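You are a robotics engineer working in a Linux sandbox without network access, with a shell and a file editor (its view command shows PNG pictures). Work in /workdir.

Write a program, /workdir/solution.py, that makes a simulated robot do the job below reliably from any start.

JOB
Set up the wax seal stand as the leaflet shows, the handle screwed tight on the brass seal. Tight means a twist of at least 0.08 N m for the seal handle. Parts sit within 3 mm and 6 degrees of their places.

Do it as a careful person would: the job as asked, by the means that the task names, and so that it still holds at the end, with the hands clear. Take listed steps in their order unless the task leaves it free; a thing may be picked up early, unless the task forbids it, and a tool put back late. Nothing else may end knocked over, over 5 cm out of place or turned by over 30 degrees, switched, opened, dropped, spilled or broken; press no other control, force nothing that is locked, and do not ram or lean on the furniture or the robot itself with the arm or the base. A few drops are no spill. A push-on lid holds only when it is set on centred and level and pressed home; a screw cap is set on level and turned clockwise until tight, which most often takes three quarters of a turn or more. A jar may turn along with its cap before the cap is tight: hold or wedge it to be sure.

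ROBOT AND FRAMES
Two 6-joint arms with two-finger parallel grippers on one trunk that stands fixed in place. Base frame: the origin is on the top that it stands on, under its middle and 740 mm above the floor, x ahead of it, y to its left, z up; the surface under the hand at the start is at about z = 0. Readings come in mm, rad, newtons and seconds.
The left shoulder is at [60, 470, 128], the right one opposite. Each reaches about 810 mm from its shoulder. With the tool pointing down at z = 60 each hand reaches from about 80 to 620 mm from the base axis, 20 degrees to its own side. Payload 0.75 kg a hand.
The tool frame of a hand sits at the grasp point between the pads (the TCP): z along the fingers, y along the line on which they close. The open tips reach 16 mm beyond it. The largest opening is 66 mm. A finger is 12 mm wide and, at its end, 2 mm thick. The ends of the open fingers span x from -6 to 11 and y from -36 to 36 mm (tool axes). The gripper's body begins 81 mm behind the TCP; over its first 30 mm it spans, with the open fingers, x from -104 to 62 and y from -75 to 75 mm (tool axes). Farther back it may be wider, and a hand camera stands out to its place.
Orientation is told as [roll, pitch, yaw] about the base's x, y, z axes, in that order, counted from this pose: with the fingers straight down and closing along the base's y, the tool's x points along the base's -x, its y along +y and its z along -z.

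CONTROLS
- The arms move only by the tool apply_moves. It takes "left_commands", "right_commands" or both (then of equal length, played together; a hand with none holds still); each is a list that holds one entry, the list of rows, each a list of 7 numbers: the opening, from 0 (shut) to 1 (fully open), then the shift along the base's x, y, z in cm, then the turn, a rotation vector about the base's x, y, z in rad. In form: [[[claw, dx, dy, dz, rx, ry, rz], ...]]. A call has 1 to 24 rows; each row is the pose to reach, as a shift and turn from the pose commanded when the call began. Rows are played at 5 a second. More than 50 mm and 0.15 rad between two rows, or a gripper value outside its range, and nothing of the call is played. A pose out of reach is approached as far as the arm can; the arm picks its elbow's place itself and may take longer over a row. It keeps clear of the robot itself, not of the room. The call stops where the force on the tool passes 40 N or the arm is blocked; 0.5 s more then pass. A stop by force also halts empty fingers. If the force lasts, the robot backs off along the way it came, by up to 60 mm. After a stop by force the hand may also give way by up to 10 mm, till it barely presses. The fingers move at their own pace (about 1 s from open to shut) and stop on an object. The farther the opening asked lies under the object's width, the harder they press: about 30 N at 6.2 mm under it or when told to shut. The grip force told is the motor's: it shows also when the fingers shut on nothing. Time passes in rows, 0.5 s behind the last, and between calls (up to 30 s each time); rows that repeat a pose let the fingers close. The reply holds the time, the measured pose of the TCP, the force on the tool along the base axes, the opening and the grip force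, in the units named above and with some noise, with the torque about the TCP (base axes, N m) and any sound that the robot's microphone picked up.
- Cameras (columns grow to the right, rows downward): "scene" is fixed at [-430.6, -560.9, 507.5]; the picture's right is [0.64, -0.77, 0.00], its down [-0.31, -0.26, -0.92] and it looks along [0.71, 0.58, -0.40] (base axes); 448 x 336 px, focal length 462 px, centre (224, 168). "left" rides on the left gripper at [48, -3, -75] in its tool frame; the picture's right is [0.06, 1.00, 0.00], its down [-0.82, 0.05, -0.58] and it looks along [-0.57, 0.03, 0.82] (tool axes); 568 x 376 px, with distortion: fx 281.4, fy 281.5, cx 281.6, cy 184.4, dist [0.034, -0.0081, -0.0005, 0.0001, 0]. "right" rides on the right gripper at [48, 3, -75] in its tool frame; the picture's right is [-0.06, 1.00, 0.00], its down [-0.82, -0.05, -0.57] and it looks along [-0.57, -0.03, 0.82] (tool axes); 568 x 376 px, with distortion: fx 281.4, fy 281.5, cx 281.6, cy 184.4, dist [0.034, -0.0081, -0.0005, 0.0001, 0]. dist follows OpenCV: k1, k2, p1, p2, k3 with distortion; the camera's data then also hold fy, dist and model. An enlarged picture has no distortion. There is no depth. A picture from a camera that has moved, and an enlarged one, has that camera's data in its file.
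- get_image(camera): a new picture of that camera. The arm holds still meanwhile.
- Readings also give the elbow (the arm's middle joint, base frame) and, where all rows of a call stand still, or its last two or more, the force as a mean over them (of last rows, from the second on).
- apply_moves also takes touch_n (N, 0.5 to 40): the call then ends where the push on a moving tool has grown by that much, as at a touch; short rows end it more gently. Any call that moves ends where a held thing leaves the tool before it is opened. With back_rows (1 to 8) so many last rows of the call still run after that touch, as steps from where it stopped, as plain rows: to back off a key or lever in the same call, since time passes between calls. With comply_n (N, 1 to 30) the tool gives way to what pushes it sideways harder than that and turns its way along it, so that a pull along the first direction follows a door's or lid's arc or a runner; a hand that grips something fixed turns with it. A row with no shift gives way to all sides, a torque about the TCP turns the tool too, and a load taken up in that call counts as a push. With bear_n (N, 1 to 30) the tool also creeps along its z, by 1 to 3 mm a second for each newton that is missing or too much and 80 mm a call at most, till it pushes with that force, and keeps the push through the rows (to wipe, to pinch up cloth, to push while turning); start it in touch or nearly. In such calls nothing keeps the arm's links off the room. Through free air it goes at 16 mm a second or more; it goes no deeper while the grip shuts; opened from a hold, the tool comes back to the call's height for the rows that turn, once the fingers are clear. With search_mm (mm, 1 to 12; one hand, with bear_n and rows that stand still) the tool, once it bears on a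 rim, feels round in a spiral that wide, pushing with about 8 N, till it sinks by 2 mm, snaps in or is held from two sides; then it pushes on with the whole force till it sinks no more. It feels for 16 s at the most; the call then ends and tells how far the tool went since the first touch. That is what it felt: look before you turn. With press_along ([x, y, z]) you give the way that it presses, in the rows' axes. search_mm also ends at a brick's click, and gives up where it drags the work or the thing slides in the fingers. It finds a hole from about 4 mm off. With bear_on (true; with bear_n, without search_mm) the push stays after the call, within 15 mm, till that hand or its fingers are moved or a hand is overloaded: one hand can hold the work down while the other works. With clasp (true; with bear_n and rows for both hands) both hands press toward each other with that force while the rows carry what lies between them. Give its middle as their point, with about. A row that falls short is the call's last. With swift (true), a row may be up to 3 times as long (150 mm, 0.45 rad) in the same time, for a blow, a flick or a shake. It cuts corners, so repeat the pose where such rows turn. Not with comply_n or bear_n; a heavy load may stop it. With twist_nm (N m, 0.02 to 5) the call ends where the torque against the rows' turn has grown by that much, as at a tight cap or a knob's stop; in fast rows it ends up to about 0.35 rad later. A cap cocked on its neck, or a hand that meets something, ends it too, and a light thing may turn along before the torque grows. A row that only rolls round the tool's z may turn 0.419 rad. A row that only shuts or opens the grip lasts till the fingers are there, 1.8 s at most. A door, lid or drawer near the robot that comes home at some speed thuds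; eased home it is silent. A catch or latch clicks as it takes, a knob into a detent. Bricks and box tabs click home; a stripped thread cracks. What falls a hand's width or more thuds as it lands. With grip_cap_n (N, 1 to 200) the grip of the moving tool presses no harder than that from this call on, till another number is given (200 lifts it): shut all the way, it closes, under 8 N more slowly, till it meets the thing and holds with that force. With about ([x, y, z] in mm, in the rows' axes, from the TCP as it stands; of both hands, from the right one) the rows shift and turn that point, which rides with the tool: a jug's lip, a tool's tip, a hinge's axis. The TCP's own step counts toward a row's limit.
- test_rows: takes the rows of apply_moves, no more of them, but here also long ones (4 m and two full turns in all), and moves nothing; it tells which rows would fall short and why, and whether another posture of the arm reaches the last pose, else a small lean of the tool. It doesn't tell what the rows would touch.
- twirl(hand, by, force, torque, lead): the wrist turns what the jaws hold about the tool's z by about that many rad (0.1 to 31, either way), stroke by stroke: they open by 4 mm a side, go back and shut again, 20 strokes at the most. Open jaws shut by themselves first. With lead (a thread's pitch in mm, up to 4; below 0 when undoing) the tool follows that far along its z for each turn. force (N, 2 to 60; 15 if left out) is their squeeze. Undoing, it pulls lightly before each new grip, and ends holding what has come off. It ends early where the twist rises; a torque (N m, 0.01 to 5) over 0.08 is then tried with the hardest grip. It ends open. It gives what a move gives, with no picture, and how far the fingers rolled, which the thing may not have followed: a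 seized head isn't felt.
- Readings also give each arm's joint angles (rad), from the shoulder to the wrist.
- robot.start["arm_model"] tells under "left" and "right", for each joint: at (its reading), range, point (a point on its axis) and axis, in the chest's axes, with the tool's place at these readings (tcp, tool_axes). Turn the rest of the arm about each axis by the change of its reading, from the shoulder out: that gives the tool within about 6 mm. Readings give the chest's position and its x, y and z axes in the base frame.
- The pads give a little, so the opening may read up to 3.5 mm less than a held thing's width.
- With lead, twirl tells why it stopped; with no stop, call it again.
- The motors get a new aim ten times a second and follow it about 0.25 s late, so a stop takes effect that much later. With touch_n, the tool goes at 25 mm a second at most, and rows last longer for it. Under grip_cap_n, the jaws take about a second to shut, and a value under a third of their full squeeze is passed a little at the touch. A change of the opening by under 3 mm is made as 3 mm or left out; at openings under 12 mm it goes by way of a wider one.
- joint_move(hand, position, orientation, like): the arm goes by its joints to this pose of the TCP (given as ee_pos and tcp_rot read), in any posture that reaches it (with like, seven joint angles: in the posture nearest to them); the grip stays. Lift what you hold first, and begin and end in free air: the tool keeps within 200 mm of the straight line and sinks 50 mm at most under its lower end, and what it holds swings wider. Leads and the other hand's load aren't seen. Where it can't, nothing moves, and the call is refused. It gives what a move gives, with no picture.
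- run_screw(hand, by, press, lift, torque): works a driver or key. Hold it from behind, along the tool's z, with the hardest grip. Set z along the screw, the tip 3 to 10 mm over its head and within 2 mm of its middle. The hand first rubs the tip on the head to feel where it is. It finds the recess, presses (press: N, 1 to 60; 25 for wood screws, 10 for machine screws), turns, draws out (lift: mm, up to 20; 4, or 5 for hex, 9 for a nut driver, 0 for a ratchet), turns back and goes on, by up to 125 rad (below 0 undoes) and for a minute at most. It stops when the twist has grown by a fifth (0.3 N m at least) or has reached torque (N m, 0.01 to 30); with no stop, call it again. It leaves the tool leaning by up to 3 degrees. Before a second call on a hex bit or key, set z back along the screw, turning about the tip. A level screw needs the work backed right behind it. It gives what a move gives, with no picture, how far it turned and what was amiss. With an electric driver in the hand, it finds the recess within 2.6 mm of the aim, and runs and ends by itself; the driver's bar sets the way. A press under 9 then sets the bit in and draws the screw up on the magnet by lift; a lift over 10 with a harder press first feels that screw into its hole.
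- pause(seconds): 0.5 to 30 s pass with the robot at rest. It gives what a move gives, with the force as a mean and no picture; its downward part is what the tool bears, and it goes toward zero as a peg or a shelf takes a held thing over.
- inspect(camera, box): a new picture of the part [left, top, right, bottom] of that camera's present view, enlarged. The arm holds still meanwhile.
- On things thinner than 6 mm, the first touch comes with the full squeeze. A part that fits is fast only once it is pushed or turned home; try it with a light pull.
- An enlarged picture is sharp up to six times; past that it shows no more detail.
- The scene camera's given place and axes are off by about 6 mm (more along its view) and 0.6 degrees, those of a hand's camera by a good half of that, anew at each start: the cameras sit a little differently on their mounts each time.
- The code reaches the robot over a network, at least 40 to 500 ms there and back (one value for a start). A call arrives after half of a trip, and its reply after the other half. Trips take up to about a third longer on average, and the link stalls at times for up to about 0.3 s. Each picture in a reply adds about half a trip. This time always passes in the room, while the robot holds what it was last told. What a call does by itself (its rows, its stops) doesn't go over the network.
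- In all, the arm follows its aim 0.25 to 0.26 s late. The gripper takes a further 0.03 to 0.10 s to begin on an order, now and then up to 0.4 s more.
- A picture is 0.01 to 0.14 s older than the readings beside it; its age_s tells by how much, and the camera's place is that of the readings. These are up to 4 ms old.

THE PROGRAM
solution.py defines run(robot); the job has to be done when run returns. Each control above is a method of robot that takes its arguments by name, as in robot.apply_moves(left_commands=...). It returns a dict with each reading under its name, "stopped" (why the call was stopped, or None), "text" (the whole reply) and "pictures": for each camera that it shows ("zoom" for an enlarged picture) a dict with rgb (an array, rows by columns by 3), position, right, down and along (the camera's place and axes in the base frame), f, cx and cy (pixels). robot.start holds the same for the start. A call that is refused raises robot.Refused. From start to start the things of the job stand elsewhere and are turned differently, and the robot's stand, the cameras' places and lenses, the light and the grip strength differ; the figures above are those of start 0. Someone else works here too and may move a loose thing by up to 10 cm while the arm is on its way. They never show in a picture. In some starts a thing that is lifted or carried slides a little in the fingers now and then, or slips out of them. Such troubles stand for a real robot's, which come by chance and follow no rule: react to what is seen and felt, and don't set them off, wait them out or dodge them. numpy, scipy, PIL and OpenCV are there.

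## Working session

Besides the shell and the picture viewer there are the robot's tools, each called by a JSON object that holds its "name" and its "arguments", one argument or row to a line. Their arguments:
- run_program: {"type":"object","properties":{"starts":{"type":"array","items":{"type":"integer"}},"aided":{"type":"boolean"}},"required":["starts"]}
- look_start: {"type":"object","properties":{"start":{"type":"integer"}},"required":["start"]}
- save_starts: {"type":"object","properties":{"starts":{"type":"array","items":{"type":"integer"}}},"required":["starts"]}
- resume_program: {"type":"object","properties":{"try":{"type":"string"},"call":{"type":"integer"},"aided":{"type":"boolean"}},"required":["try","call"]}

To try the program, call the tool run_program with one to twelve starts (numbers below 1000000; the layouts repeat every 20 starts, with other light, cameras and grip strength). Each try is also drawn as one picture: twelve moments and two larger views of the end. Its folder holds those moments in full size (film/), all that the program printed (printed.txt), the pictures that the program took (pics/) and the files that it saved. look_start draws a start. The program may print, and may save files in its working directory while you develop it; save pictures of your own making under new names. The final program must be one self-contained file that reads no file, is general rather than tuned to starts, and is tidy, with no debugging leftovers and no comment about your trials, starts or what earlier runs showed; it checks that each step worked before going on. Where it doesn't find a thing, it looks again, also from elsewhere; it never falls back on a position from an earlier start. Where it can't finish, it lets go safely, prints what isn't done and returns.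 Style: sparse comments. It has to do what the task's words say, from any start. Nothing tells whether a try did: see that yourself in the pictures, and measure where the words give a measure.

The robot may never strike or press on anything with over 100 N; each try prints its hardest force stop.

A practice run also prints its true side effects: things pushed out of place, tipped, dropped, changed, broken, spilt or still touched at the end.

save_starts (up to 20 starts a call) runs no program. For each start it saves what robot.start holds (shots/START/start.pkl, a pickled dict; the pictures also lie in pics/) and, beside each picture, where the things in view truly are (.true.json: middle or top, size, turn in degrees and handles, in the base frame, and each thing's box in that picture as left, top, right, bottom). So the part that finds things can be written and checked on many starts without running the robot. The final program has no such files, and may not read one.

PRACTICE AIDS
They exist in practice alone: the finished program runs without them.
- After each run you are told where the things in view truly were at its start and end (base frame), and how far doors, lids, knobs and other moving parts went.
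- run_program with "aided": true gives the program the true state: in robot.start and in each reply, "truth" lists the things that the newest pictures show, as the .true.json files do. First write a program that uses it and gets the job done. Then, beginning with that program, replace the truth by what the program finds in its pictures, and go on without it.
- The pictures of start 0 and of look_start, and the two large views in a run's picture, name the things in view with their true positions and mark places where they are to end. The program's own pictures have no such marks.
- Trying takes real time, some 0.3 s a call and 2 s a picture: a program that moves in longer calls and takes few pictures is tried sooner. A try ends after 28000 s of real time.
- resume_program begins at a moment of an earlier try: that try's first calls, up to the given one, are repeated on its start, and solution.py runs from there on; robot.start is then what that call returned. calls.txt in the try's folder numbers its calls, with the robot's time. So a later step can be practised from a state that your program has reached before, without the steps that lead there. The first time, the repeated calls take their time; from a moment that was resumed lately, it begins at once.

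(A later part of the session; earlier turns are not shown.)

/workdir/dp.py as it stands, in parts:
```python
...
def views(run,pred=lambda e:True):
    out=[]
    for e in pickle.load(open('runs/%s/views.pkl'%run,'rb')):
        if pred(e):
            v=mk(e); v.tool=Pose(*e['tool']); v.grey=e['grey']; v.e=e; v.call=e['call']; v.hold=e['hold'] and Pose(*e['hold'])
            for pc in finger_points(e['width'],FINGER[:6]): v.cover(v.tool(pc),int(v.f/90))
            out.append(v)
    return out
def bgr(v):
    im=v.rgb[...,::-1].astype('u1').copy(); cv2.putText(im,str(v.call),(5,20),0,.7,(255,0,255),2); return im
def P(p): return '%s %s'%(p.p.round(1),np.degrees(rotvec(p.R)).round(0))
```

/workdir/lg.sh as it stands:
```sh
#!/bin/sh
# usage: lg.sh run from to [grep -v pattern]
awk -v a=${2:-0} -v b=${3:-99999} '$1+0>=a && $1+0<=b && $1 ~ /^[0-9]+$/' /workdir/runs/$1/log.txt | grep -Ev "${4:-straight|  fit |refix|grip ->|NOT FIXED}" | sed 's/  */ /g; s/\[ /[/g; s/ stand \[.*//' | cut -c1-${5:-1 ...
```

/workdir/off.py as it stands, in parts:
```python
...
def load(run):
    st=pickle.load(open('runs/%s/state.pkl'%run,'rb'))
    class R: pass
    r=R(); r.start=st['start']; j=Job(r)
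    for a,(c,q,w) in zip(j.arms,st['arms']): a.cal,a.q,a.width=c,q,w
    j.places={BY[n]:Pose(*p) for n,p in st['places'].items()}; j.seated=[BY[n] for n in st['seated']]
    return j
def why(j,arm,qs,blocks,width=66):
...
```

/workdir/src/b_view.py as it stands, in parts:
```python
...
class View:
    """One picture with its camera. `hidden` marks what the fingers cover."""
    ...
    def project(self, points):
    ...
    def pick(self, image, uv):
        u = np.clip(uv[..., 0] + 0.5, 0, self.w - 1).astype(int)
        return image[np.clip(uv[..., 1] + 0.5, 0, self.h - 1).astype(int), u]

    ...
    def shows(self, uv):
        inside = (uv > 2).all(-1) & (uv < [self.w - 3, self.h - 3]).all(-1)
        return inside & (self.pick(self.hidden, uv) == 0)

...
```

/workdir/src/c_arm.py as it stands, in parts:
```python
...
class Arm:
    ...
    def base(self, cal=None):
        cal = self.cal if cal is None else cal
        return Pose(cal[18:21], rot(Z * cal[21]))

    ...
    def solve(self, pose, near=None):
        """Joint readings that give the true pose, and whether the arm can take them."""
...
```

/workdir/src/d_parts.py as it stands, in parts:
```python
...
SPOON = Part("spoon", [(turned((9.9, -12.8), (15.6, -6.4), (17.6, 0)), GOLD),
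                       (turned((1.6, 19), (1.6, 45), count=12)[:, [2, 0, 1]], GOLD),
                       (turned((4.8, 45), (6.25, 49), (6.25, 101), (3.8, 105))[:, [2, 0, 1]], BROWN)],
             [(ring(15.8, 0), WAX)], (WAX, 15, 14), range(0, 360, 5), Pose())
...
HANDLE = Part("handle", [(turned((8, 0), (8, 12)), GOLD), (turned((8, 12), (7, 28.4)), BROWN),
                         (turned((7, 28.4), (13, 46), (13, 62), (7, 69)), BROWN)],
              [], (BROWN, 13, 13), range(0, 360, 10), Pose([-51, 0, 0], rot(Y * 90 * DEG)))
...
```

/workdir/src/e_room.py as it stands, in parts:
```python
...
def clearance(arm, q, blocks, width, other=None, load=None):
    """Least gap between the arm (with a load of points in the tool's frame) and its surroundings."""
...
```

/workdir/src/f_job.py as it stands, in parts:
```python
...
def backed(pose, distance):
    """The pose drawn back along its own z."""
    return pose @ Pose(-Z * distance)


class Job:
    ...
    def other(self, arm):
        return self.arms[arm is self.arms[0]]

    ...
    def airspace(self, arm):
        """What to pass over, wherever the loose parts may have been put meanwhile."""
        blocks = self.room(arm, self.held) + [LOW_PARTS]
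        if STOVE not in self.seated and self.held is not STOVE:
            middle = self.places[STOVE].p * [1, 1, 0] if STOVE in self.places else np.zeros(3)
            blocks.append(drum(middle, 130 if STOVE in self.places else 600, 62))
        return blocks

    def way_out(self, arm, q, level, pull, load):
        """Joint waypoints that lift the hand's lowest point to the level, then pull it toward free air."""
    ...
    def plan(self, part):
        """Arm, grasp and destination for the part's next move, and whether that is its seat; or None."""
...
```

```bash
cd /workdir; echo == 0; ./lg.sh 025_start0 0 185 | head -70; echo == 5; ./lg.sh 025_start5 120 145 "  fit |refix" | head -40
```

```text
== 0
 0 survey 
 15 find_fingers -> True [-2.71 -2.88 3.16] base [-195.91 72.15 -0.03] grey [1.03 1. 0.97]
 26 find_fingers -> True [2.49 -2.07 1.25] base [-189.12 74.02 0.21] grey [1.07 1. 0.93]
 26 find -> tea light [86.37 44.07 8. ] [0. -0. 4.5] 0.78
 26 find -> stove [121.93 -119.8 7.78] [0. -0. -18.1] 0.62
 26 find -> spoon [25.22 282.64 13.31] [-2.8 -0.1 -22. ] 0.77
 26 find -> seal [-91.68 -116.96 8.04] [0. -0. 70.3] 0.75
 26 find -> handle [-60.23 -119.55 16.82] [34. 80.3 -37. ] 0.67
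 26 move tea light
 26 reach_for tea light
 26 plan -> tea light right grasp [83.38 43.84 29.2 ] [-179.9 -7. -0. ] lean 0 goal [0. 0. 23.] [0. 0. 0.] True
 29 find -> stove [121.66 -119.16 7.78] [0. -0. 70.4] 0.55
 29 find -> handle [-55.49 -115.09 20.33] [42. 82.3 -42.3] 0.65
 29 notice -> True
 29 plan -> tea light right grasp [83.38 43.84 29.2 ] [-179.9 -7. -0. ] lean 0 goal [0. 0. 23.] [0. 0. 0.] True
 30 find -> stove [121.73 -118.98 7.78] [0. -0. 70.5] 0.56
 30 find -> seal [-91.54 -115.68 8. ] [0. 0. -19.3] 0.58
 30 find -> handle [-56.15 -115.35 19.97] [41.1 82.2 -41.6] 0.53
 34 find -> tea light [86.07 44.19 8.02] [0. 0. 2.6] 0.53
 34 find -> seal [-103.41 100.21 5.45] [-0.1 -24.8 -8.5] 0.39
 35 follow tea light 3 [85.97 44.78 8.23] [-0. 0.1 6.1] moved [-0.4 0.71 0.23 -0.01 0.1 1.61] 0.64
 35 take right tea light 
 45 check_hold -> tea light part [86.42 45.27 22.22] [0.7 -2. 6.2]
 45 seat right 
 49 check_hold -> tea light part [0.47 0.65 57.25] [0.3 -0.2 0.2]
 53 check_hold -> tea light part [-0.25 1.2 37.81] [-0.2 0.4 -0.4]
 58 check_hold -> tea light part [-0.64 1. 29.35] [0.3 0.5 0.1]
 70 check_hold -> tea light part [0.06 0.77 26.79] [0.4 0.5 -0. ]
 71 let_go right
 76 in_place -> True tea light miss [-0.16 0.07 -0.01 0.05 0.24 -0.06]
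 76 move stove
 76 reach_for stove
 76 plan -> stove right grasp [119.07 -118.87 53.78] [-177.7 28.3 -0. ] lean 0 goal [0.13 0.27 22.94] [0. 0. -0.] True
 86 find -> handle [-61.37 -121.42 15.91] [32.8 79.1 -36.6] 0.48
 87 follow stove 3 [121.81 -120.26 7.81] [-0. 0. -18.] moved [-0.11 -0.46 0.03 -0.01 0.02 0.1 ] 0.64
 87 take right stove 
 97 check_hold -> stove part [121.79 -120.62 21.25] [0. 0.4 -18. ]
 97 seat right 
 101 check_hold -> stove part [2.8 -1.22 50.04] [-0.3 0. 0.1]
 105 check_hold -> stove part [-0.38 0.31 37.13] [0.1 -0.1 0.1]
 116 check_hold -> stove part [0.05 -0.24 26.2 ] [0.3 0.2 0. ]
 117 let_go right
 122 in_place -> True stove miss [-0.45 -0.25 -0.57 0.14 0.74 -0.31]
 122 move spoon
 122 reach_for spoon
 122 plan -> spoon left grasp [74.44 263.27 23.88] [173.9 -33.8 0.2] lean 3 goal [0.29 0.24 82.36] [0. -0. 89.9] True
 127 find -> seal [62.83 286.84 6.54] [19.1 -13.7 -12.3] 0.34
 130 search spoon 
 179 search TROUBLE the spoon was not found
 179 reach_for TROUBLE the spoon was not found
 179 move TROUBLE the spoon was not found
 179 empty_hands 
 179 review 
== 5
 122 find -> seal [28.63 155.05 11.05] [-11.1 4.6 78.4] 0.41
 123 follow tea light 3 [-1.62 1.12 25.23] [9.1 3.7 2.5] moved [-2.38 1.09 -0.97 -0.92 9.06 3.47] 0.49
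 123 take right tea light 
 124 grip -> 47 46.5
 125 straight -> err [-0.5 -0.45 -3.82] F [-7.9 -12.6 -1.3] 
 126 straight -> err [-0.47 0.54 1.09] F [3. 2.8 6. ] 
 127 straight -> err [-0.2 0.1 1.15] F [2.2 3.1 10.1] 
 128 straight -> err [0.39 -0.15 3.9 ] F [4.5 3.5 18.4] 
 129 straight -> err [0. -0.35 3.81] F [-2.7 -6.9 18.6] 
 130 straight -> err [0.2 -0.35 3.71] F [-4. -8.5 21.6] 
 131 straight -> err [0.38 -0.25 3.7 ] F [-5.6 -13.7 26.6] 
 132 straight -> err [0.58 0.06 3.6 ] F [-11. -25.5 26. ] 
 133 CALL apply_moves {} stopped in row 1 (right hand): the force on the tool passed its limit at 40 N (the readings are from after the stop); the commanded pose is now t
 133 grip -> 0 36.8
 134 straight -> err [0.78 -0.15 4.7 ] F [-1. -1.5 -8.4] 
 136 check_hold -> tea light part [1.4 -0.52 41.57] [1. 3.9 4. ]
 136 seat right 
 141 check_hold -> tea light part [-3.67 -0.84 49.4 ] [-0.9 0.9 0.6]
 142 straight -> err [1.24 -1.97 -2.14] F [3.4 6.5 4.5] 
 143 straight -> err [0.02 0.77 1.32] F [1.7 2.6 5.7] 
 145 check_hold -> tea light part [-0.41 -0.1 38. ] [0. -0.1 -0.1]
```

```bash
cd /workdir; echo == 7; ./lg.sh 025_start7 270 335 | head -40; echo == 8; ./lg.sh 025_start8 90 116 | head -30
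```

```text
== 7
 283 check_hold -> seal part [0.53 -67.15 36.72] [0.4 0.3 -90.3]
 289 check_hold -> seal part [0.93 -66.23 29.84] [0.7 0.2 -89.8]
 297 check_hold -> seal part [0.17 -67.19 29.15] [0.4 -0. -90.1]
 304 check_hold -> seal part [-0.4 -67.52 27.02] [0.5 0.3 -90.3]
 304 let_go right
 309 in_place -> True seal miss [-0.81 0.11 -0.49 0.11 -0.01 -0.26]
 309 move handle
 309 reach_for handle
 309 plan -> handle right grasp [-111.82 -233.97 25.41] [-172.8 -34.5 -20.4] lean 13 goal [-40. -160. 8.] [0. 0. 150.] False
 312 reach_for TROUBLE there is no free way for the right arm
 312 move TROUBLE there is no free way for the right arm
 312 empty_hands 
 315 review 
 323 in_place -> True spoon miss [-0.16 -0.2 0.6 0.05 -0.28 -0.13]
 329 in_place -> True seal miss [-0.39 -0.12 -0.53 -0.05 0.06 -0.22]
 329 move handle
 329 reach_for handle
 329 plan -> handle right grasp [-111.82 -233.97 25.41] [-172.8 -34.5 -20.4] lean 13 goal [-40. -160. 8.] [0. 0. 150.] False
 332 reach_for TROUBLE there is no free way for the right arm
 332 move TROUBLE there is no free way for the right arm
 332 empty_hands 
 335 review 
== 8
 90 check_hold -> stove part [0.37 1.6 38.54] [0.2 0. -0.5]
 97 check_hold -> stove part [0.04 0.61 25.93] [-0.1 -0.3 -0.4]
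 98 let_go left
 103 in_place -> True stove miss [-0.39 -0.02 -0.58 0.34 0.67 -0.23]
 103 move spoon
 103 reach_for spoon
 103 plan -> spoon left grasp [-74.23 249.96 25.36] [120.6 132.3 -4. ] lean 3 goal [0.51 0.27 82.5 ] [0. 0. 89.9] True
 107 find -> seal [-89.38 221.88 11.56] [-0.2 16.3 9. ] 0.36
 107 reach_for TROUBLE there is no free way for the left arm
 107 move TROUBLE there is no free way for the left arm
 107 empty_hands 
 107 review 
 111 in_place -> True stove miss [0.45 -0.25 -0.44 0.09 0.03 -0.01]
 111 move spoon
 111 reach_for spoon
 111 plan -> spoon left grasp [-74.23 249.96 25.36] [120.6 132.3 -4. ] lean 3 goal [0.51 0.27 82.5 ] [0. 0. 89.9] True
 114 reach_for TROUBLE there is no free way for the left arm
 114 move TROUBLE there is no free way for the left arm
 114 empty_hands 
 114 review 
```

```bash
cd /workdir; ./lg.sh 025_start5 40 124 "refix|grip ->|NOT FIXED|  fit " | cut -c1-140 | head -90
```

```text
 41 find -> seal [-50.84 198.7 14.64] [-11.7 -21. 0.3] 0.37
 41 find -> handle [32.19 217.79 15.94] [115.4 8.8 -129.2] 0.31
 46 follow tea light 3 [61.64 210.78 8.23] [0. -0. 1.] moved [0.42 -0.48 0.18 -0.01 -0.04 -0.8 ] 0.81
 46 take left tea light 
 48 straight -> err [0.75 -0.18 -0.34] F [3.9 -1.9 6.1] 
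 49 straight -> err [0.15 1.04 -0.5 ] F [1.5 0. 4.4] 
 50 straight -> err [-0.8 -0.23 -1.08] F [1.4 0.4 4.6] 
 51 straight -> err [-0.38 -0.42 -0.35] F [2.2 -4.3 4. ] 
 53 straight -> err [1.67 -0.82 3.14] F [-2. 0.8 -8.6] 
 55 check_hold -> tea light part [62.63 211.23 24.49] [3.7 -0.5 2.1]
 55 seat left 
 60 check_hold -> tea light part [0.58 2.23 50.85] [-5.3 0.7 -3.5]
 61 straight -> err [0.09 -0.08 0.15] F [-7.8 24. -2.8] 
 62 straight -> err [-0.01 -1.05 -0.64] F [1.6 -5.6 6. ] 
 64 check_hold -> tea light part [0.27 -0.62 36.37] [0.2 -0.1 0.1]
 65 straight -> err [0.09 0.67 -2.34] F [4.3 -10.8 4. ] 
 66 straight -> err [0.51 -0.83 1.94] F [-8.8 23. -2.7] 
 67 straight -> err [-0.5 -0.17 0.27] F [6.1 -13.7 3.4] 
 68 straight -> err [-0.36 -0.12 0.07] F [0.4 -4.6 3.3] 
 69 straight -> err [-0.01 0.71 -1.3 ] F [2.5 -7.8 8.6] 
 71 check_hold -> tea light part [-0.16 0.33 24.55] [-1.5 0.7 -0.1]
 71 let_go left
 73 straight -> err [1.12 -1.95 0.97] F [6. -17.9 -1.9] 
 74 straight -> err [-0.45 0.3 -4.46] F [-1. 2.4 -7.7] 
 76 in_place -> False tea light miss [0.32 -1.47 -0.09 -4.79 -0.28 3.21]
 76 move tea light
 76 reach_for tea light
 76 plan -> tea light right grasp [-0.54 3.45 46.57] [138.3 -109.5 5.1] lean 5 goal [0.08 0.11 22.89] [-0. 0. 0.1] True
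 84 find -> seal [-4.71 126.1 13.26] [-19.2 -5.5 -10.1] 0.37
 85 follow tea light 3 [0.97 0.3 22.05] [-0.4 -2.9 1.2] moved [0.65 1.77 -0.86 4.43 -2.56 -1.94] 0.57
 85 take right tea light 
 87 straight -> err [-0.63 1.07 0.56] F [7.4 16. -1.4] 
 88 straight -> err [-0.05 -1.55 -1.02] F [1.5 3.6 5.5] 
 89 straight -> err [-0.91 0.59 -0.52] F [3.2 3.2 5.9] 
 90 straight -> err [-0.85 0.36 0.8 ] F [1.7 7.2 11.5] 
 92 straight -> err [0.6 -1.31 -1.12] F [-1.4 -1.5 -8.3] 
 94 check_hold -> tea light part [0.25 -2.28 34.44] [-3.2 -0.6 0.6]
 94 seat right 
 99 check_hold -> tea light part [0.31 0.01 53.29] [-0.5 -0.3 0.1]
 100 straight -> err [-0.27 -1.04 -0.95] F [1.1 3.8 5. ] 
 101 straight -> err [-0.59 0.51 -0.6 ] F [0.7 3.5 5.7] 
 103 check_hold -> tea light part [-0.93 0.83 36.34] [0.1 0. -0.1]
 104 straight -> err [-0.33 -0.81 -0.83] F [1.2 3.4 6. ] 
 105 straight -> err [0.09 -0.8 -1.1 ] F [-7. -13.7 -0.6] 
 106 straight -> err [-0.14 -0.09 -0.08] F [-4.8 -11.8 -1.2] 
 107 straight -> err [0.74 1.06 2.22] F [3.7 6.3 11.7] 
 109 check_hold -> tea light part [0.58 1.13 28.07] [0.1 0.3 -0.4]
 110 straight -> err [-0.45 -0.45 1.67] F [1.7 3.3 11.2] 
 110 let_go right
 112 straight -> err [-0.56 0.04 -1.78] F [-0.7 -3.1 -8.9] 
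 113 straight -> err [-0.7 0.59 0.67] F [-0.5 -1.9 -8.8] 
 115 in_place -> False tea light miss [0.68 -0.08 3.3 9.89 -5.62 -0.26]
 115 move tea light
 115 reach_for tea light
 115 plan -> tea light right grasp [0.16 -1.08 47.57] [-84.7 147.3 8.6] lean 11 goal [-0.35 -0.91 22.81] [-0. -0. -0.2] True
 118 find -> tea light [-62.59 154.99 13.05] [-3.4 -15.4 4. ] 0.34
 118 find -> stove [114.1 17.65 7.8 ] [0. -0. 70.9] 0.54
 118 find -> spoon [-91.45 219.53 21.41] [-4. 1.2 -4.7] 0.58
 118 find -> seal [-32.89 138.25 13.29] [-15.9 9.3 19.9] 0.41
 118 find -> handle [-35.26 271.39 14.77] [59.9 65.9 -68.4] 0.37
 118 notice -> True
 118 plan -> tea light right grasp [0.16 -1.08 47.57] [-84.7 147.3 8.6] lean 11 goal [-0.35 -0.91 22.81] [-0. -0. -0.2] True
 119 find -> tea light [-62.25 152.81 12.56] [-4. -13.6 1.2] 0.31
 119 find -> stove [113.83 16.48 7.8 ] [-0. 0. 27.4] 0.55
 119 find -> seal [-34.63 151.42 11. ] [5.3 8.9 15.2] 0.45
 119 find -> handle [-11.88 259.91 17.71] [76.7 59. -82.3] 0.37
 122 find -> seal [28.63 155.05 11.05] [-11.1 4.6 78.4] 0.41
 123 follow tea light 3 [-1.62 1.12 25.23] [9.1 3.7 2.5] moved [-2.38 1.09 -0.97 -0.92 9.06 3.47] 0.49
 123 take right tea light 
```

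```bash
cd /workdir; cat > t1.py <<'E'
from dp import *
vs=views('025_start0',lambda e:124<=e['call']<=179)
print([(v.call,v.e['side'],v.fixed if hasattr(v,'fixed') else 0) for v in vs])
ims=[cv2.resize(bgr(v),(378,250)) for v in vs[:12]]
while len(ims)%4: ims.append(ims[0]*0)
cv2.imwrite('v/a.png',np.vstack([np.hstack(ims[i:i+4]) for i in range(0,len(ims),4)]))
E
python3 t1.py
```

```text
[(127, 'left', False), (130, 'left', False), (133, 'left', False), (135, 'left', False), (137, 'left', False), (139, 'left', False), (141, 'left', False), (143, 'left', False), (145, 'left', False), (148, 'left', False), (151, 'left', False), (154, 'left', False), (158, 'right', False), (161, 'right', False), (163, 'right', False), (165, 'right', False), (167, 'right', False), (171, 'right', False), (173, 'right', False), (177, 'right', False), (179, 'right', False)]
```

View /workdir/v/a.png

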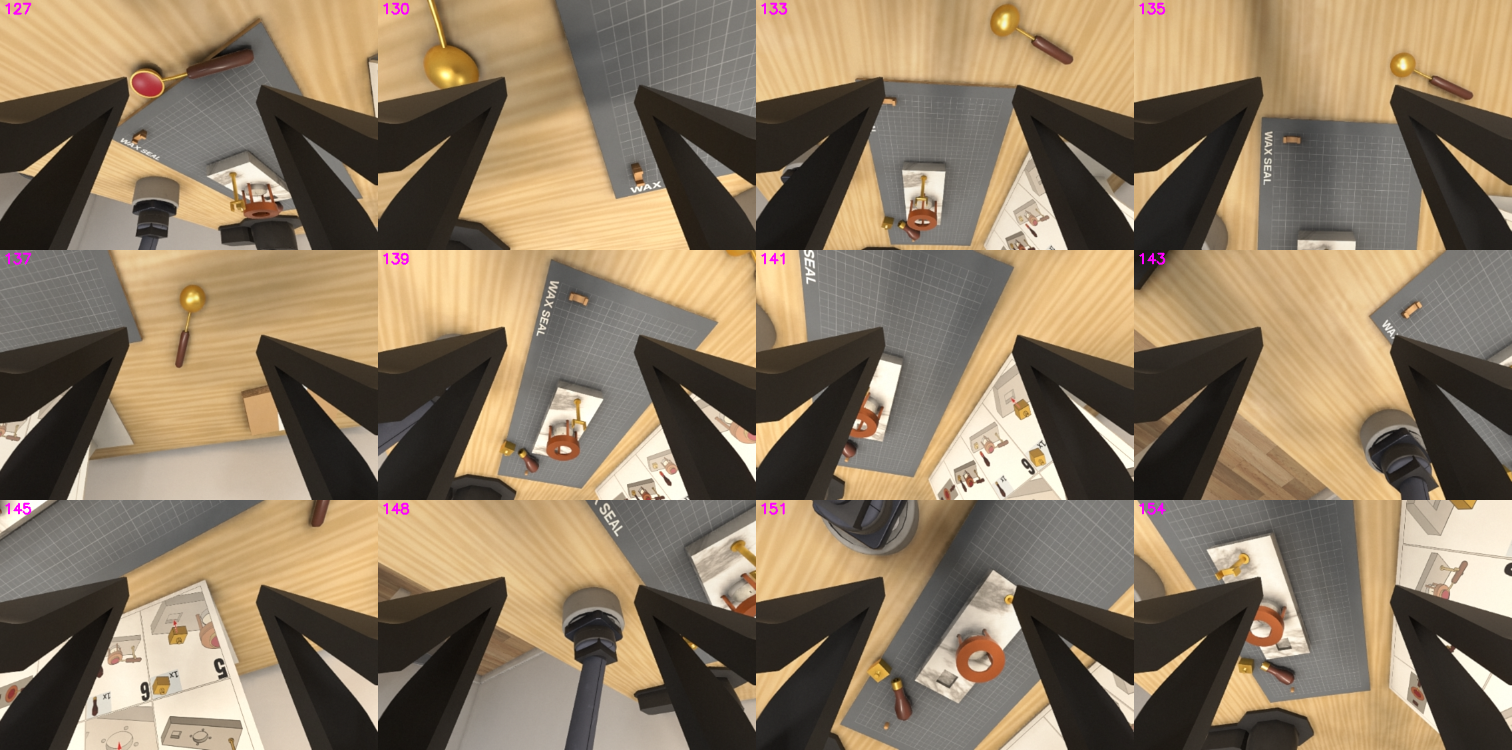

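```bash
cd /workdir; for r in runs/0*_start0 runs/0*_start20 runs/0*_start40; do [ -f $r/log.txt ] && echo "$r: $(grep -c . $r/log.txt) $(grep -E 'plan -> spoon|search spoon|UNDONE' $r/log.txt | head -4 | cut -c1-110 | tr '\n' '|')"; done; sed -n 122,132p runs/025_start0/calls.txt | cut -c1-150; grep -l "search spoon" runs/*/log.txt; grep -h "search" runs/02*/log.txt | grep -v TROUBLE | awk '{print $2,$3,$4}' | sort | uniq -c
```

```text
runs/009_start0: 82 
runs/022_start0: 472  203    plan -> spoon left grasp [ 74.12 263.24  23.4 ] [175.3 -33.9   0.5] lean 1 goal [ 0.74  0.84 82.46] [ | 395  UNDONE ['the seal is not in its place', 'the handle is not in its place', 'the handle is not screwed tig|
runs/023_start0: 343  230  UNDONE ['the tea light is not in its place', 'the stove is not in its place', 'the spoon is not in its p|
runs/024_start0: 479  678  UNDONE ['the tea light is not in its place', 'the stove is not in its place', 'the spoon is not in its p|
runs/025_start0: 194  122    plan -> spoon left grasp [ 74.44 263.27  23.88] [173.9 -33.8   0.2] lean 3 goal [ 0.29  0.24 82.36] [ | 130    search spoon | 186    search spoon| 256    search spoon|
122 212.8 s inspect
123 218.9 s apply_moves
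124 220.1 s apply_moves
125 224.6 s apply_moves
126 225.7 s apply_moves
127 225.9 s get_image
128 232.6 s apply_moves
129 233.8 s apply_moves
130 234.2 s get_image
131 240.0 s apply_moves
132 241.2 s apply_moves
runs/016_start2/log.txt
runs/016_start9/log.txt
runs/017_start9/log.txt
runs/022_start4/log.txt
runs/025_start0/log.txt
      1   
      1 "solution.py", line 1097,
      3 CALL apply_moves {'bear_n':
      2 search seal 
      4 search spoon 
      1 search tea light
```

View /workdir/runs/025_start0/film.png

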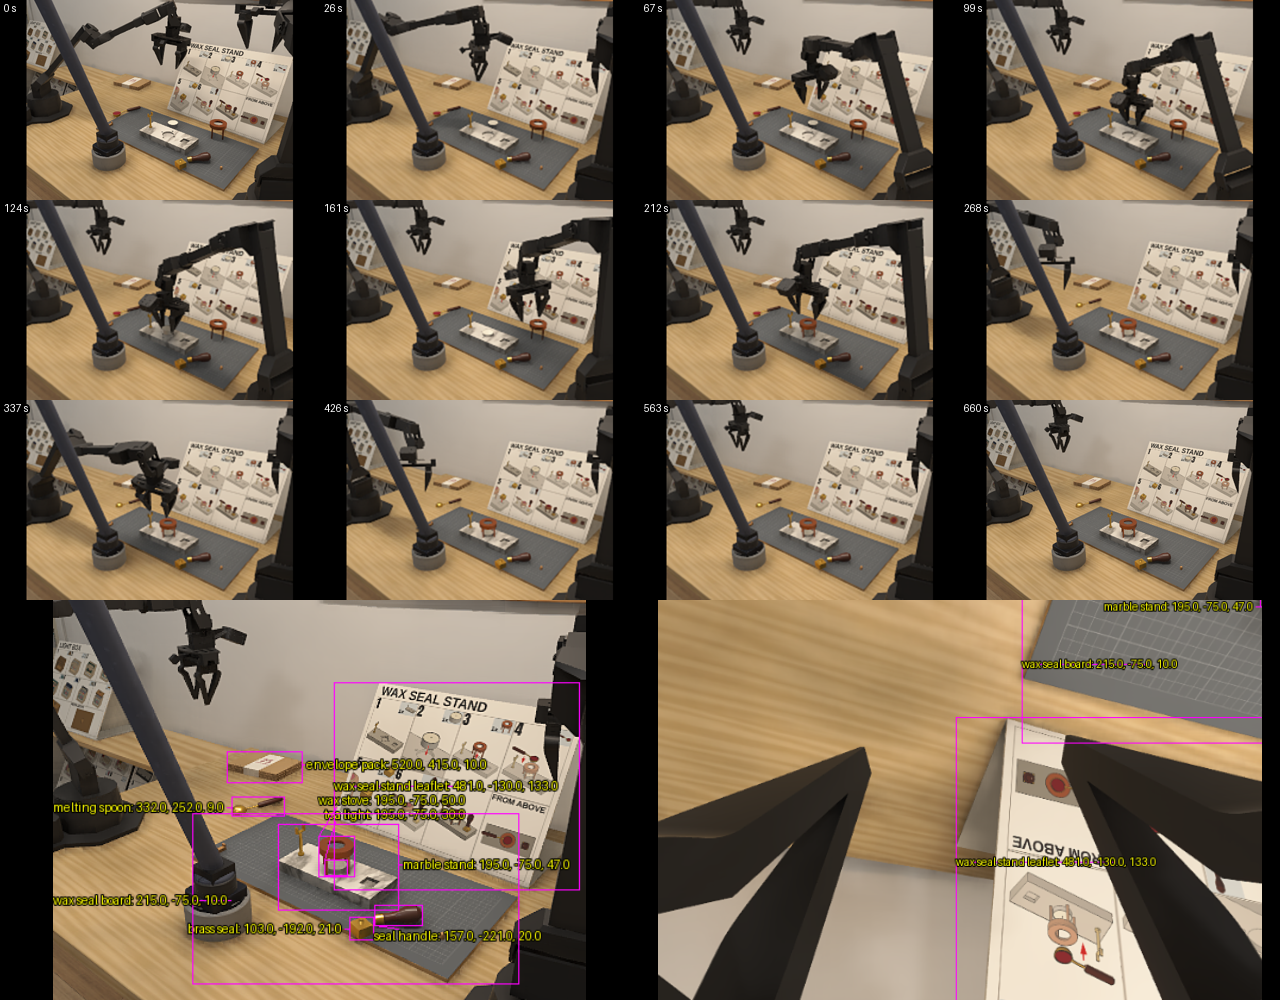

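```bash
cd /workdir; ./lg.sh 022_start0 200 235 | cut -c1-150| head -20; grep -B3 -A1 "notice -> True" runs/02[2-5]*/log.txt | grep -E "find -> " | awk '{print $1,$5,$6,$7,$8,$9,$10,$NF}' | sed 's/runs.//; s/.log.txt-//' | awk '$NF>0.55' | head -40; cat > t1.py <<'E'
from dp import *
vs=views('025_start0',lambda e:127<=e['call']<=133)
ims=[cv2.resize(bgr(v),(852,564)) for v in vs[:2]]
cv2.imwrite('v/a.png',np.hstack(ims))
for v in vs: print(v.call,P(v.tool))
E
python3 t1.py
```

```text
 203 in_place -> True stove miss [-0.36 0.14 -0.75 0.04 0.61 -0.2 ]
 203 move spoon
 203 reach_for spoon
 203 plan -> spoon left grasp [74.12 263.24 23.4 ] [175.3 -33.9 0.5] lean 1 goal [0.74 0.84 82.46] [0. 0. 89.9] True
 208 find -> seal [62.41 286.8 6.24] [18. -13.2 -11.8] 0.35
 212 follow spoon 3 [24.92 281.56 13.48] [0.3 -0.7 -20.7] moved [-0.03 -1.17 0.62 1.56 -0.7 1.13] 0.75
 212 take left spoon 
 221 check_hold -> spoon part [24.3 282.86 26.26] [0.3 -0.4 -21.2]
 221 seat left 
 226 check_hold -> spoon part [2.47 -1.19 110.67] [0.2 -0.4 90.3]
 231 check_hold -> spoon part [0.88 0.71 97.79] [-0.1 0.2 90.1]
022_start1 tea light [ 77.14 213.91 8.04] 0.67
022_start1 handle [ -53.94 -156.31 15.22] [-2.4 0.60
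022_start1 handle [ -13.6 -186.31 16.19] [ 0.79
023_start0 stove [ 121.87 -119.45 7.78] [ 0.57
023_start0 seal [ -91.8 -116.48 8. ] 0.56
025_start0 handle [ -55.49 -115.09 20.33] [ 0.65
025_start1 stove [ 86.31 -25.56 7.8 ] 0.57
025_start1 handle [ -53.41 -156.28 15.45] [-2.3 0.57
025_start3 stove [ 24.29 -173.88 7.8 ] 0.63
025_start5 tea light [ 61.23 211.26 8.04] 0.73
025_start5 spoon [-91.45 219.53 21.41] [-4. 1.2 0.58
025_start7 seal [-73.94 38.95 8.02] [ 0. 0.76
127 [101.8 296.9 109.3] [160.  66. -21.]
130 [ 74.5 266.3  68.1] [174. -34.  -0.]
133 [ 25.5 327.2 193.5] [127. 127.   0.]
```

View /workdir/v/a.png

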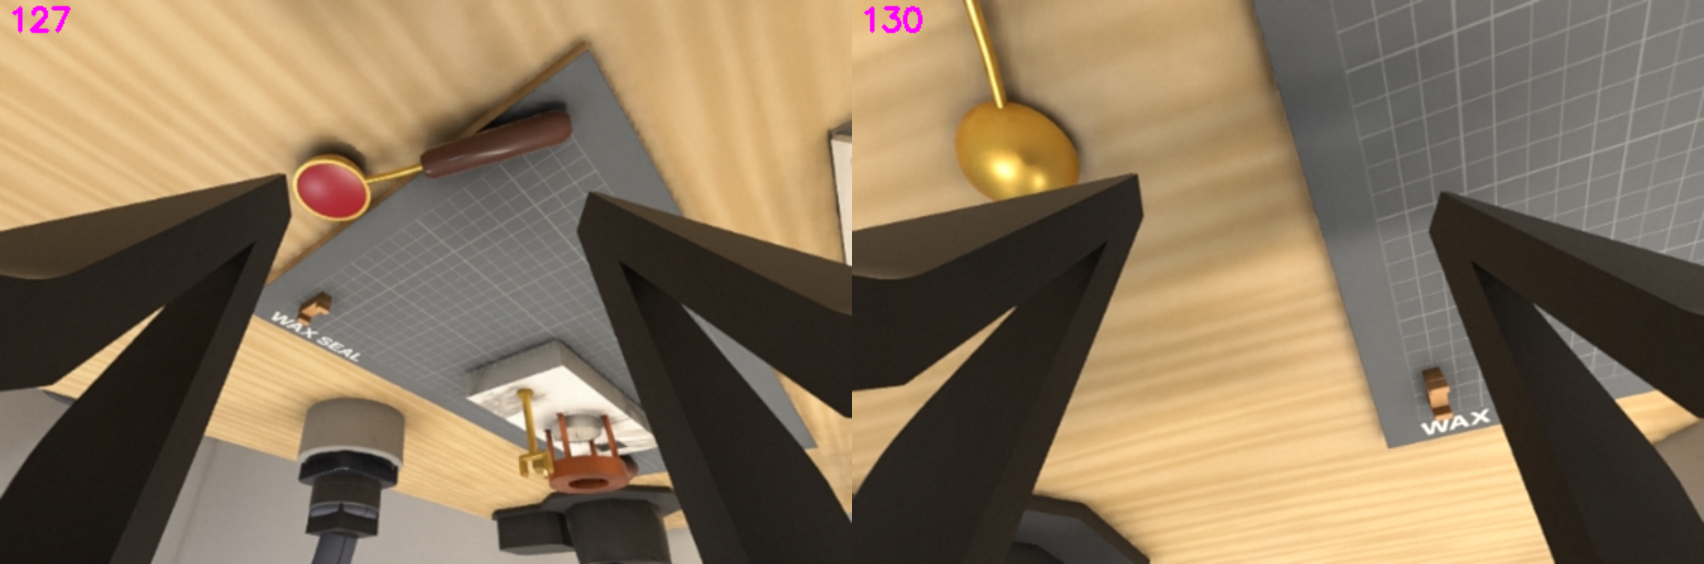

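```bash
cd /workdir; cat > t1.py <<'E'
from off import *
for run,part in (('025_start7',HANDLE),('025_start8',SPOON)):
    j=load(run); j.seated={p:j.places[p] for p in j.seated}
    arm,grasp,place,final=j.plan(part)
    goal,ok=arm.solve(backed(j.places[part]@grasp,45)); print(run,arm.side,'goal',goal,ok,'base',arm.base().p, 'limits',arm.limits.T)
    print('at grasp',arm.solve(j.places[part]@grasp))
    blocks=j.airspace(arm)
    why(j,arm,[goal],blocks)
    for level,pull in ((0,0),(47,0),(60,0),(74,0),(100,0),(74,.4)):
        b=j.way_out(arm,goal,level,pull,None); print(level,pull,None if b is None else clearance(arm,b,blocks,66,j.other(arm)))
E
python3 t1.py
```

```text
025_start7 right goal [ 1.73 -0.39  2.54 -0.3   0.96 -1.75] True base [-196.31   25.74    0.1 ] limits [[-3.05 -1.82  0.03 -3.05 -1.83 -3.05]
 [ 3.05  1.22  3.11  3.05  2.2   3.05]]
at grasp (array([ 1.68, -0.25,  2.61, -0.35,  0.75, -1.72]), np.True_)
[ 1.73 -0.39  2.54 -0.3   0.96 -1.75] [-122. -238.   69.] hand 7 blk [-134. -444.    0.] ball [ -6.  58. -95.  36.] | fore 113 [-134. -444.    0.] | elbow -3 | other 555
0 0 [-2.83 -2.83 -2.83 -2.83 -2.83 -2.83 -2.83 -2.83]
47 0 [-2.83 -2.83 -2.83 -2.83 -2.83 -2.83 -2.83 -2.83]
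60 0 [-4.09 -5.33 -6.55 -7.75 -7.75 -7.75 -7.75 -7.75]
74 0 [ -6.62 -10.23 -13.65 -16.89 -16.89 -16.89 -16.89 -16.89]
100 0 [-11.1  -18.44 -24.9  -30.52 -30.52 -30.52 -30.52 -30.52]
74 0.4 [ -6.62 -10.23 -13.65 -16.89  -6.9    4.09  15.75  27.81]
025_start8 left goal [ 1.2  -0.4   2.52  0.09  0.99 -0.29] True base [-199.39  -30.36    0.02] limits [[-3.05 -1.82  0.03 -3.05 -1.83 -3.05]
 [ 3.05  1.22  3.11  3.05  2.2   3.05]]
at grasp (array([ 1.21, -0.27,  2.6 ,  0.1 ,  0.77, -0.3 ]), np.True_)
[ 1.2  -0.4   2.52  0.09  0.99 -0.29] [-73. 252.  70.] hand 17 blk [0. 0. 0.] ball [ 8.4 34.5 16.   0. ] | fore 119 [-136.  439.    0.] | elbow -4 | other 467
0 0 [-4.03 -4.03 -4.03 -4.03 -4.03 -4.03 -4.03 -4.03]
47 0 [-4.03 -4.03 -4.03 -4.03 -4.03 -4.03 -4.03 -4.03]
60 0 [-5.14 -6.23 -7.3  -8.36 -8.36 -8.36 -8.36 -8.36]
74 0 [ -7.38 -10.56 -13.57 -16.41 -16.41 -16.41 -16.41 -16.41]
100 0 [-11.33 -17.78 -23.43 -28.32 -28.32 -28.32 -28.32 -28.32]
74 0.4 [ -7.38 -10.56 -13.56 -16.41  -1.73  12.46  26.19  38.  ]
```

```bash
cd /workdir; for f in runs/01[4-9]*/log.txt runs/02*/log.txt; do t=$(grep -cE "^ *[0-9]+ +take " $f); d=$(grep -E "CALL.*left the tool" $f | awk '{printf "%s ",$1}'); [ -n "$d" ] && echo "$f takes $t drops $d"; done; cat runs/01[4-9]*/log.txt runs/02*/log.txt | grep -cE "^ *[0-9]+ +take [lr]"; ./lg.sh 025_start5 71 116 "straight|refix|grip ->|NOT FIXED|find ->|check_hold" | grep -B3 in_place | cut -c1-120
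```

```text
runs/014_start9/log.txt takes 8 drops 163 184 205 
runs/015_start29/log.txt takes 10 drops 45 
runs/015_start9/log.txt takes 10 drops 110 
runs/016_start9/log.txt takes 9 drops 130 
runs/017_start9/log.txt takes 9 drops 131 
runs/019_start9/log.txt takes 4 drops 46 
runs/021_start2/log.txt takes 4 drops 40 
runs/022_start4/log.txt takes 7 drops 141 
129
 76 fit tea light moved [0.25 -0.15 -0.31 -0.24 -0.08 -0.15] 0.60
 76 fit tea light moved [0.41 -1.42 -0.21 -4.62 -0.68 1.59] 0.68
 76 fit tea light moved [0.32 -1.47 -7.09 -4.79 -0.28 3.21] 0.68
 76 in_place -> False tea light miss [0.32 -1.47 -0.09 -4.79 -0.28 3.21]
--
 115 fit tea light moved [-0.52 -0.52 0.95 0.57 0.26 0.04] 0.50
 115 fit tea light moved [0.2 -0.14 2.89 9.33 -3.77 -0.07] 0.70
 115 fit tea light moved [0.68 -0.08 -3.7 9.89 -5.62 -0.26] 0.70
 115 in_place -> False tea light miss [0.68 -0.08 3.3 9.89 -5.62 -0.26]
```

```bash
cd /workdir; grep -E "CALL" runs/01*/log.txt runs/02*/log.txt | grep -vE "left the tool|touch|bear_n|twirl|twist" | cut -c6-175 | sed 's/  */ /g; s/.log.txt//' | head -20; cat > t1.py <<'E'
import cv2,numpy as np
ims=[]
for s in range(20):
    im=cv2.resize(cv2.imread('shots/%d/pics/000_scene.png'%s),(300,225)); cv2.putText(im,str(s),(5,20),0,.7,(255,0,255),2); ims.append(im)
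cv2.imwrite('v/a.png',np.vstack([np.hstack(ims[i:i+5]) for i in range(0,20,5)]))
E
python3 t1.py || ls shots/0 shots/0/pics
```

```text
020_start2: 17 CALL joint_move {'hand': 'left', 'position': [348.6001746055435, 70.20047781989334, 222.6002249878984], 'orientation': [0.1159991549708688, -0.08
020_start2: 27 CALL joint_move {'hand': 'right', 'position': [361.5997768731067, -210.09999398895124, 227.09990246009554], 'orientation': [0.08999903550709062, 
021_start2: 166 CALL joint_move {'hand': 'right', 'position': [195.39985451368915, -35.100073210948665, 167.49984648912215], 'orientation': [-0.04000037476899432
021_start2: 282 CALL pause {'seconds': 1.0} None | 
021_start2: 283 CALL pause {'seconds': 1.0} None | 
021_start2: 284 CALL pause {'seconds': 1.0} None | 
021_start9: 205 CALL joint_move {'hand': 'right', 'position': [196.00067629459863, -89.60064329739724, 165.10028082642347], 'orientation': [-0.03500134645045827,
021_start9: 339 CALL pause {'seconds': 1.0} None | 
021_start9: 340 CALL pause {'seconds': 1.0} None | 
021_start9: 341 CALL pause {'seconds': 1.0} None | 
025_start5: 133 CALL apply_moves {} stopped in row 1 (right hand): the force on the tool passed its limit at 40 N (the readings are from after the stop); the 
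```

View /workdir/v/a.png

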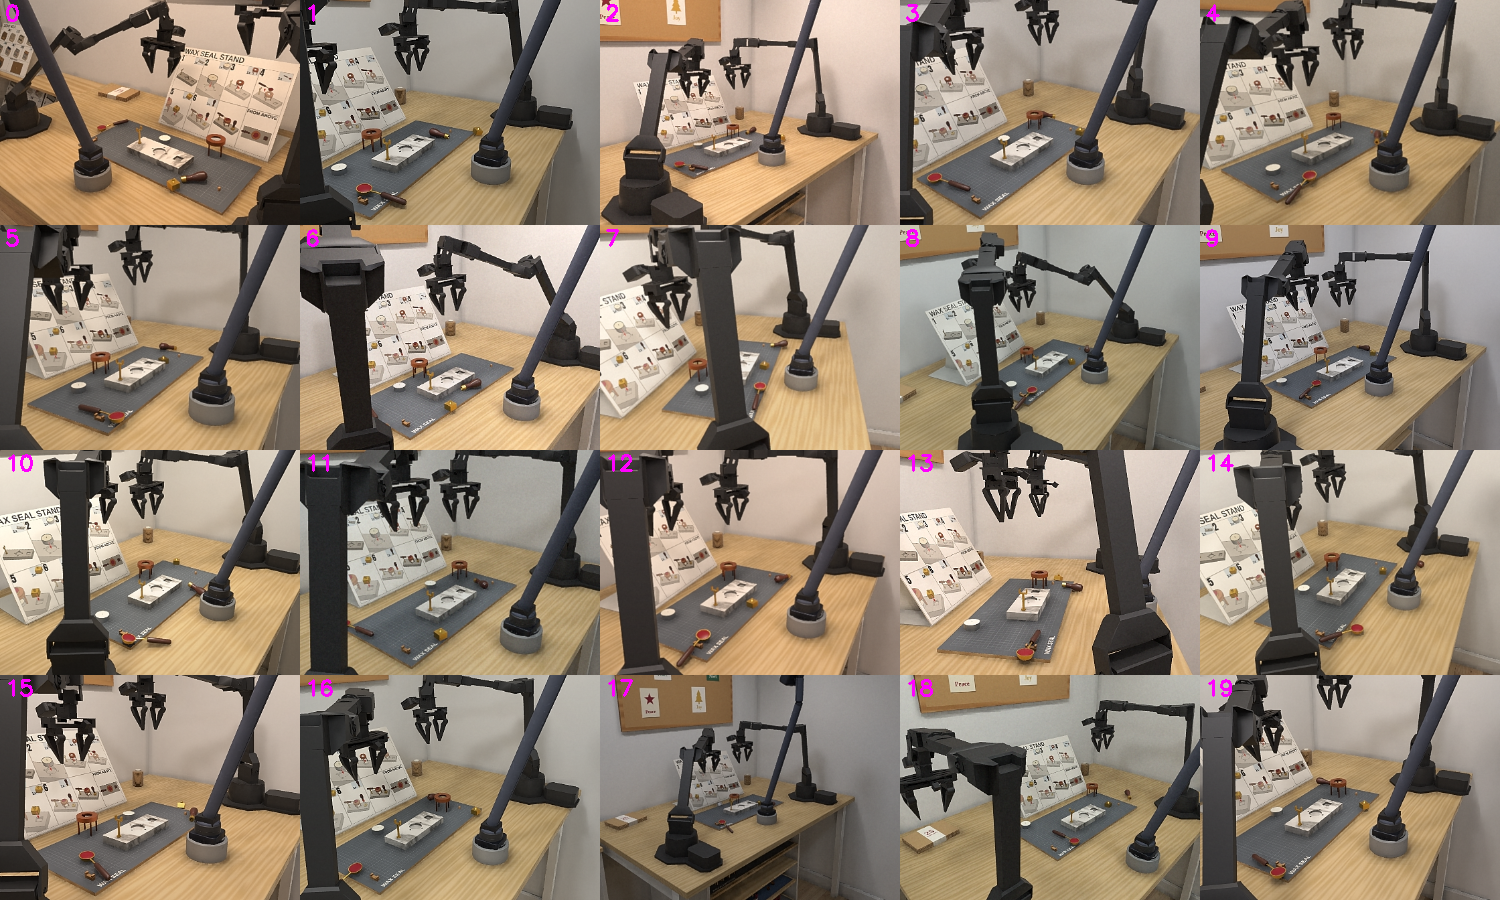

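```bash
cd /workdir; cat > t1.py <<'E'
from off import *
for s in range(1,20):
    st=pickle.load(open('shots/%d/start.pkl'%s,'rb')); v=View(st['pictures']['scene'])
    ys=np.arange(-450,-900,-3.); out=[]
    for x in np.arange(200,500,15.):
        uv=v.project(np.c_[0*ys+x,ys,0*ys]); rgb=v.pick(v.rgb,uv)+4; ok=v.shows(uv)
        sat=np.log(rgb[:,0]/rgb[:,2]); base=np.median(sat[:10]); far=np.median(sat[-30:])
        if base-far<.15 or not ok[:80].all() or rgb.max(1)[:90].min()<25: continue
        k=np.argmax(sat<(base+far)/2); out.append(ys[k])
    print(s,np.median(out) if out else None,len(out),end=' | ')
E
python3 t1.py
```

```text
1 -618.0 20 | 2 -571.5 16 | 3 -631.5 18 | 4 -681.0 16 | 5 -769.5 20 | 6 -636.0 20 | 7 -669.0 11 | 8 -642.0 20 | 9 -657.0 16 | 10 -561.0 20 | 11 -711.0 20 | 12 -678.0 20 | 13 -630.0 20 | 14 -636.0 20 | 15 -606.0 19 | 16 -609.0 20 | 17 -622.5 14 | 18 -753.0 20 | 19 -705.0 20 | 
```

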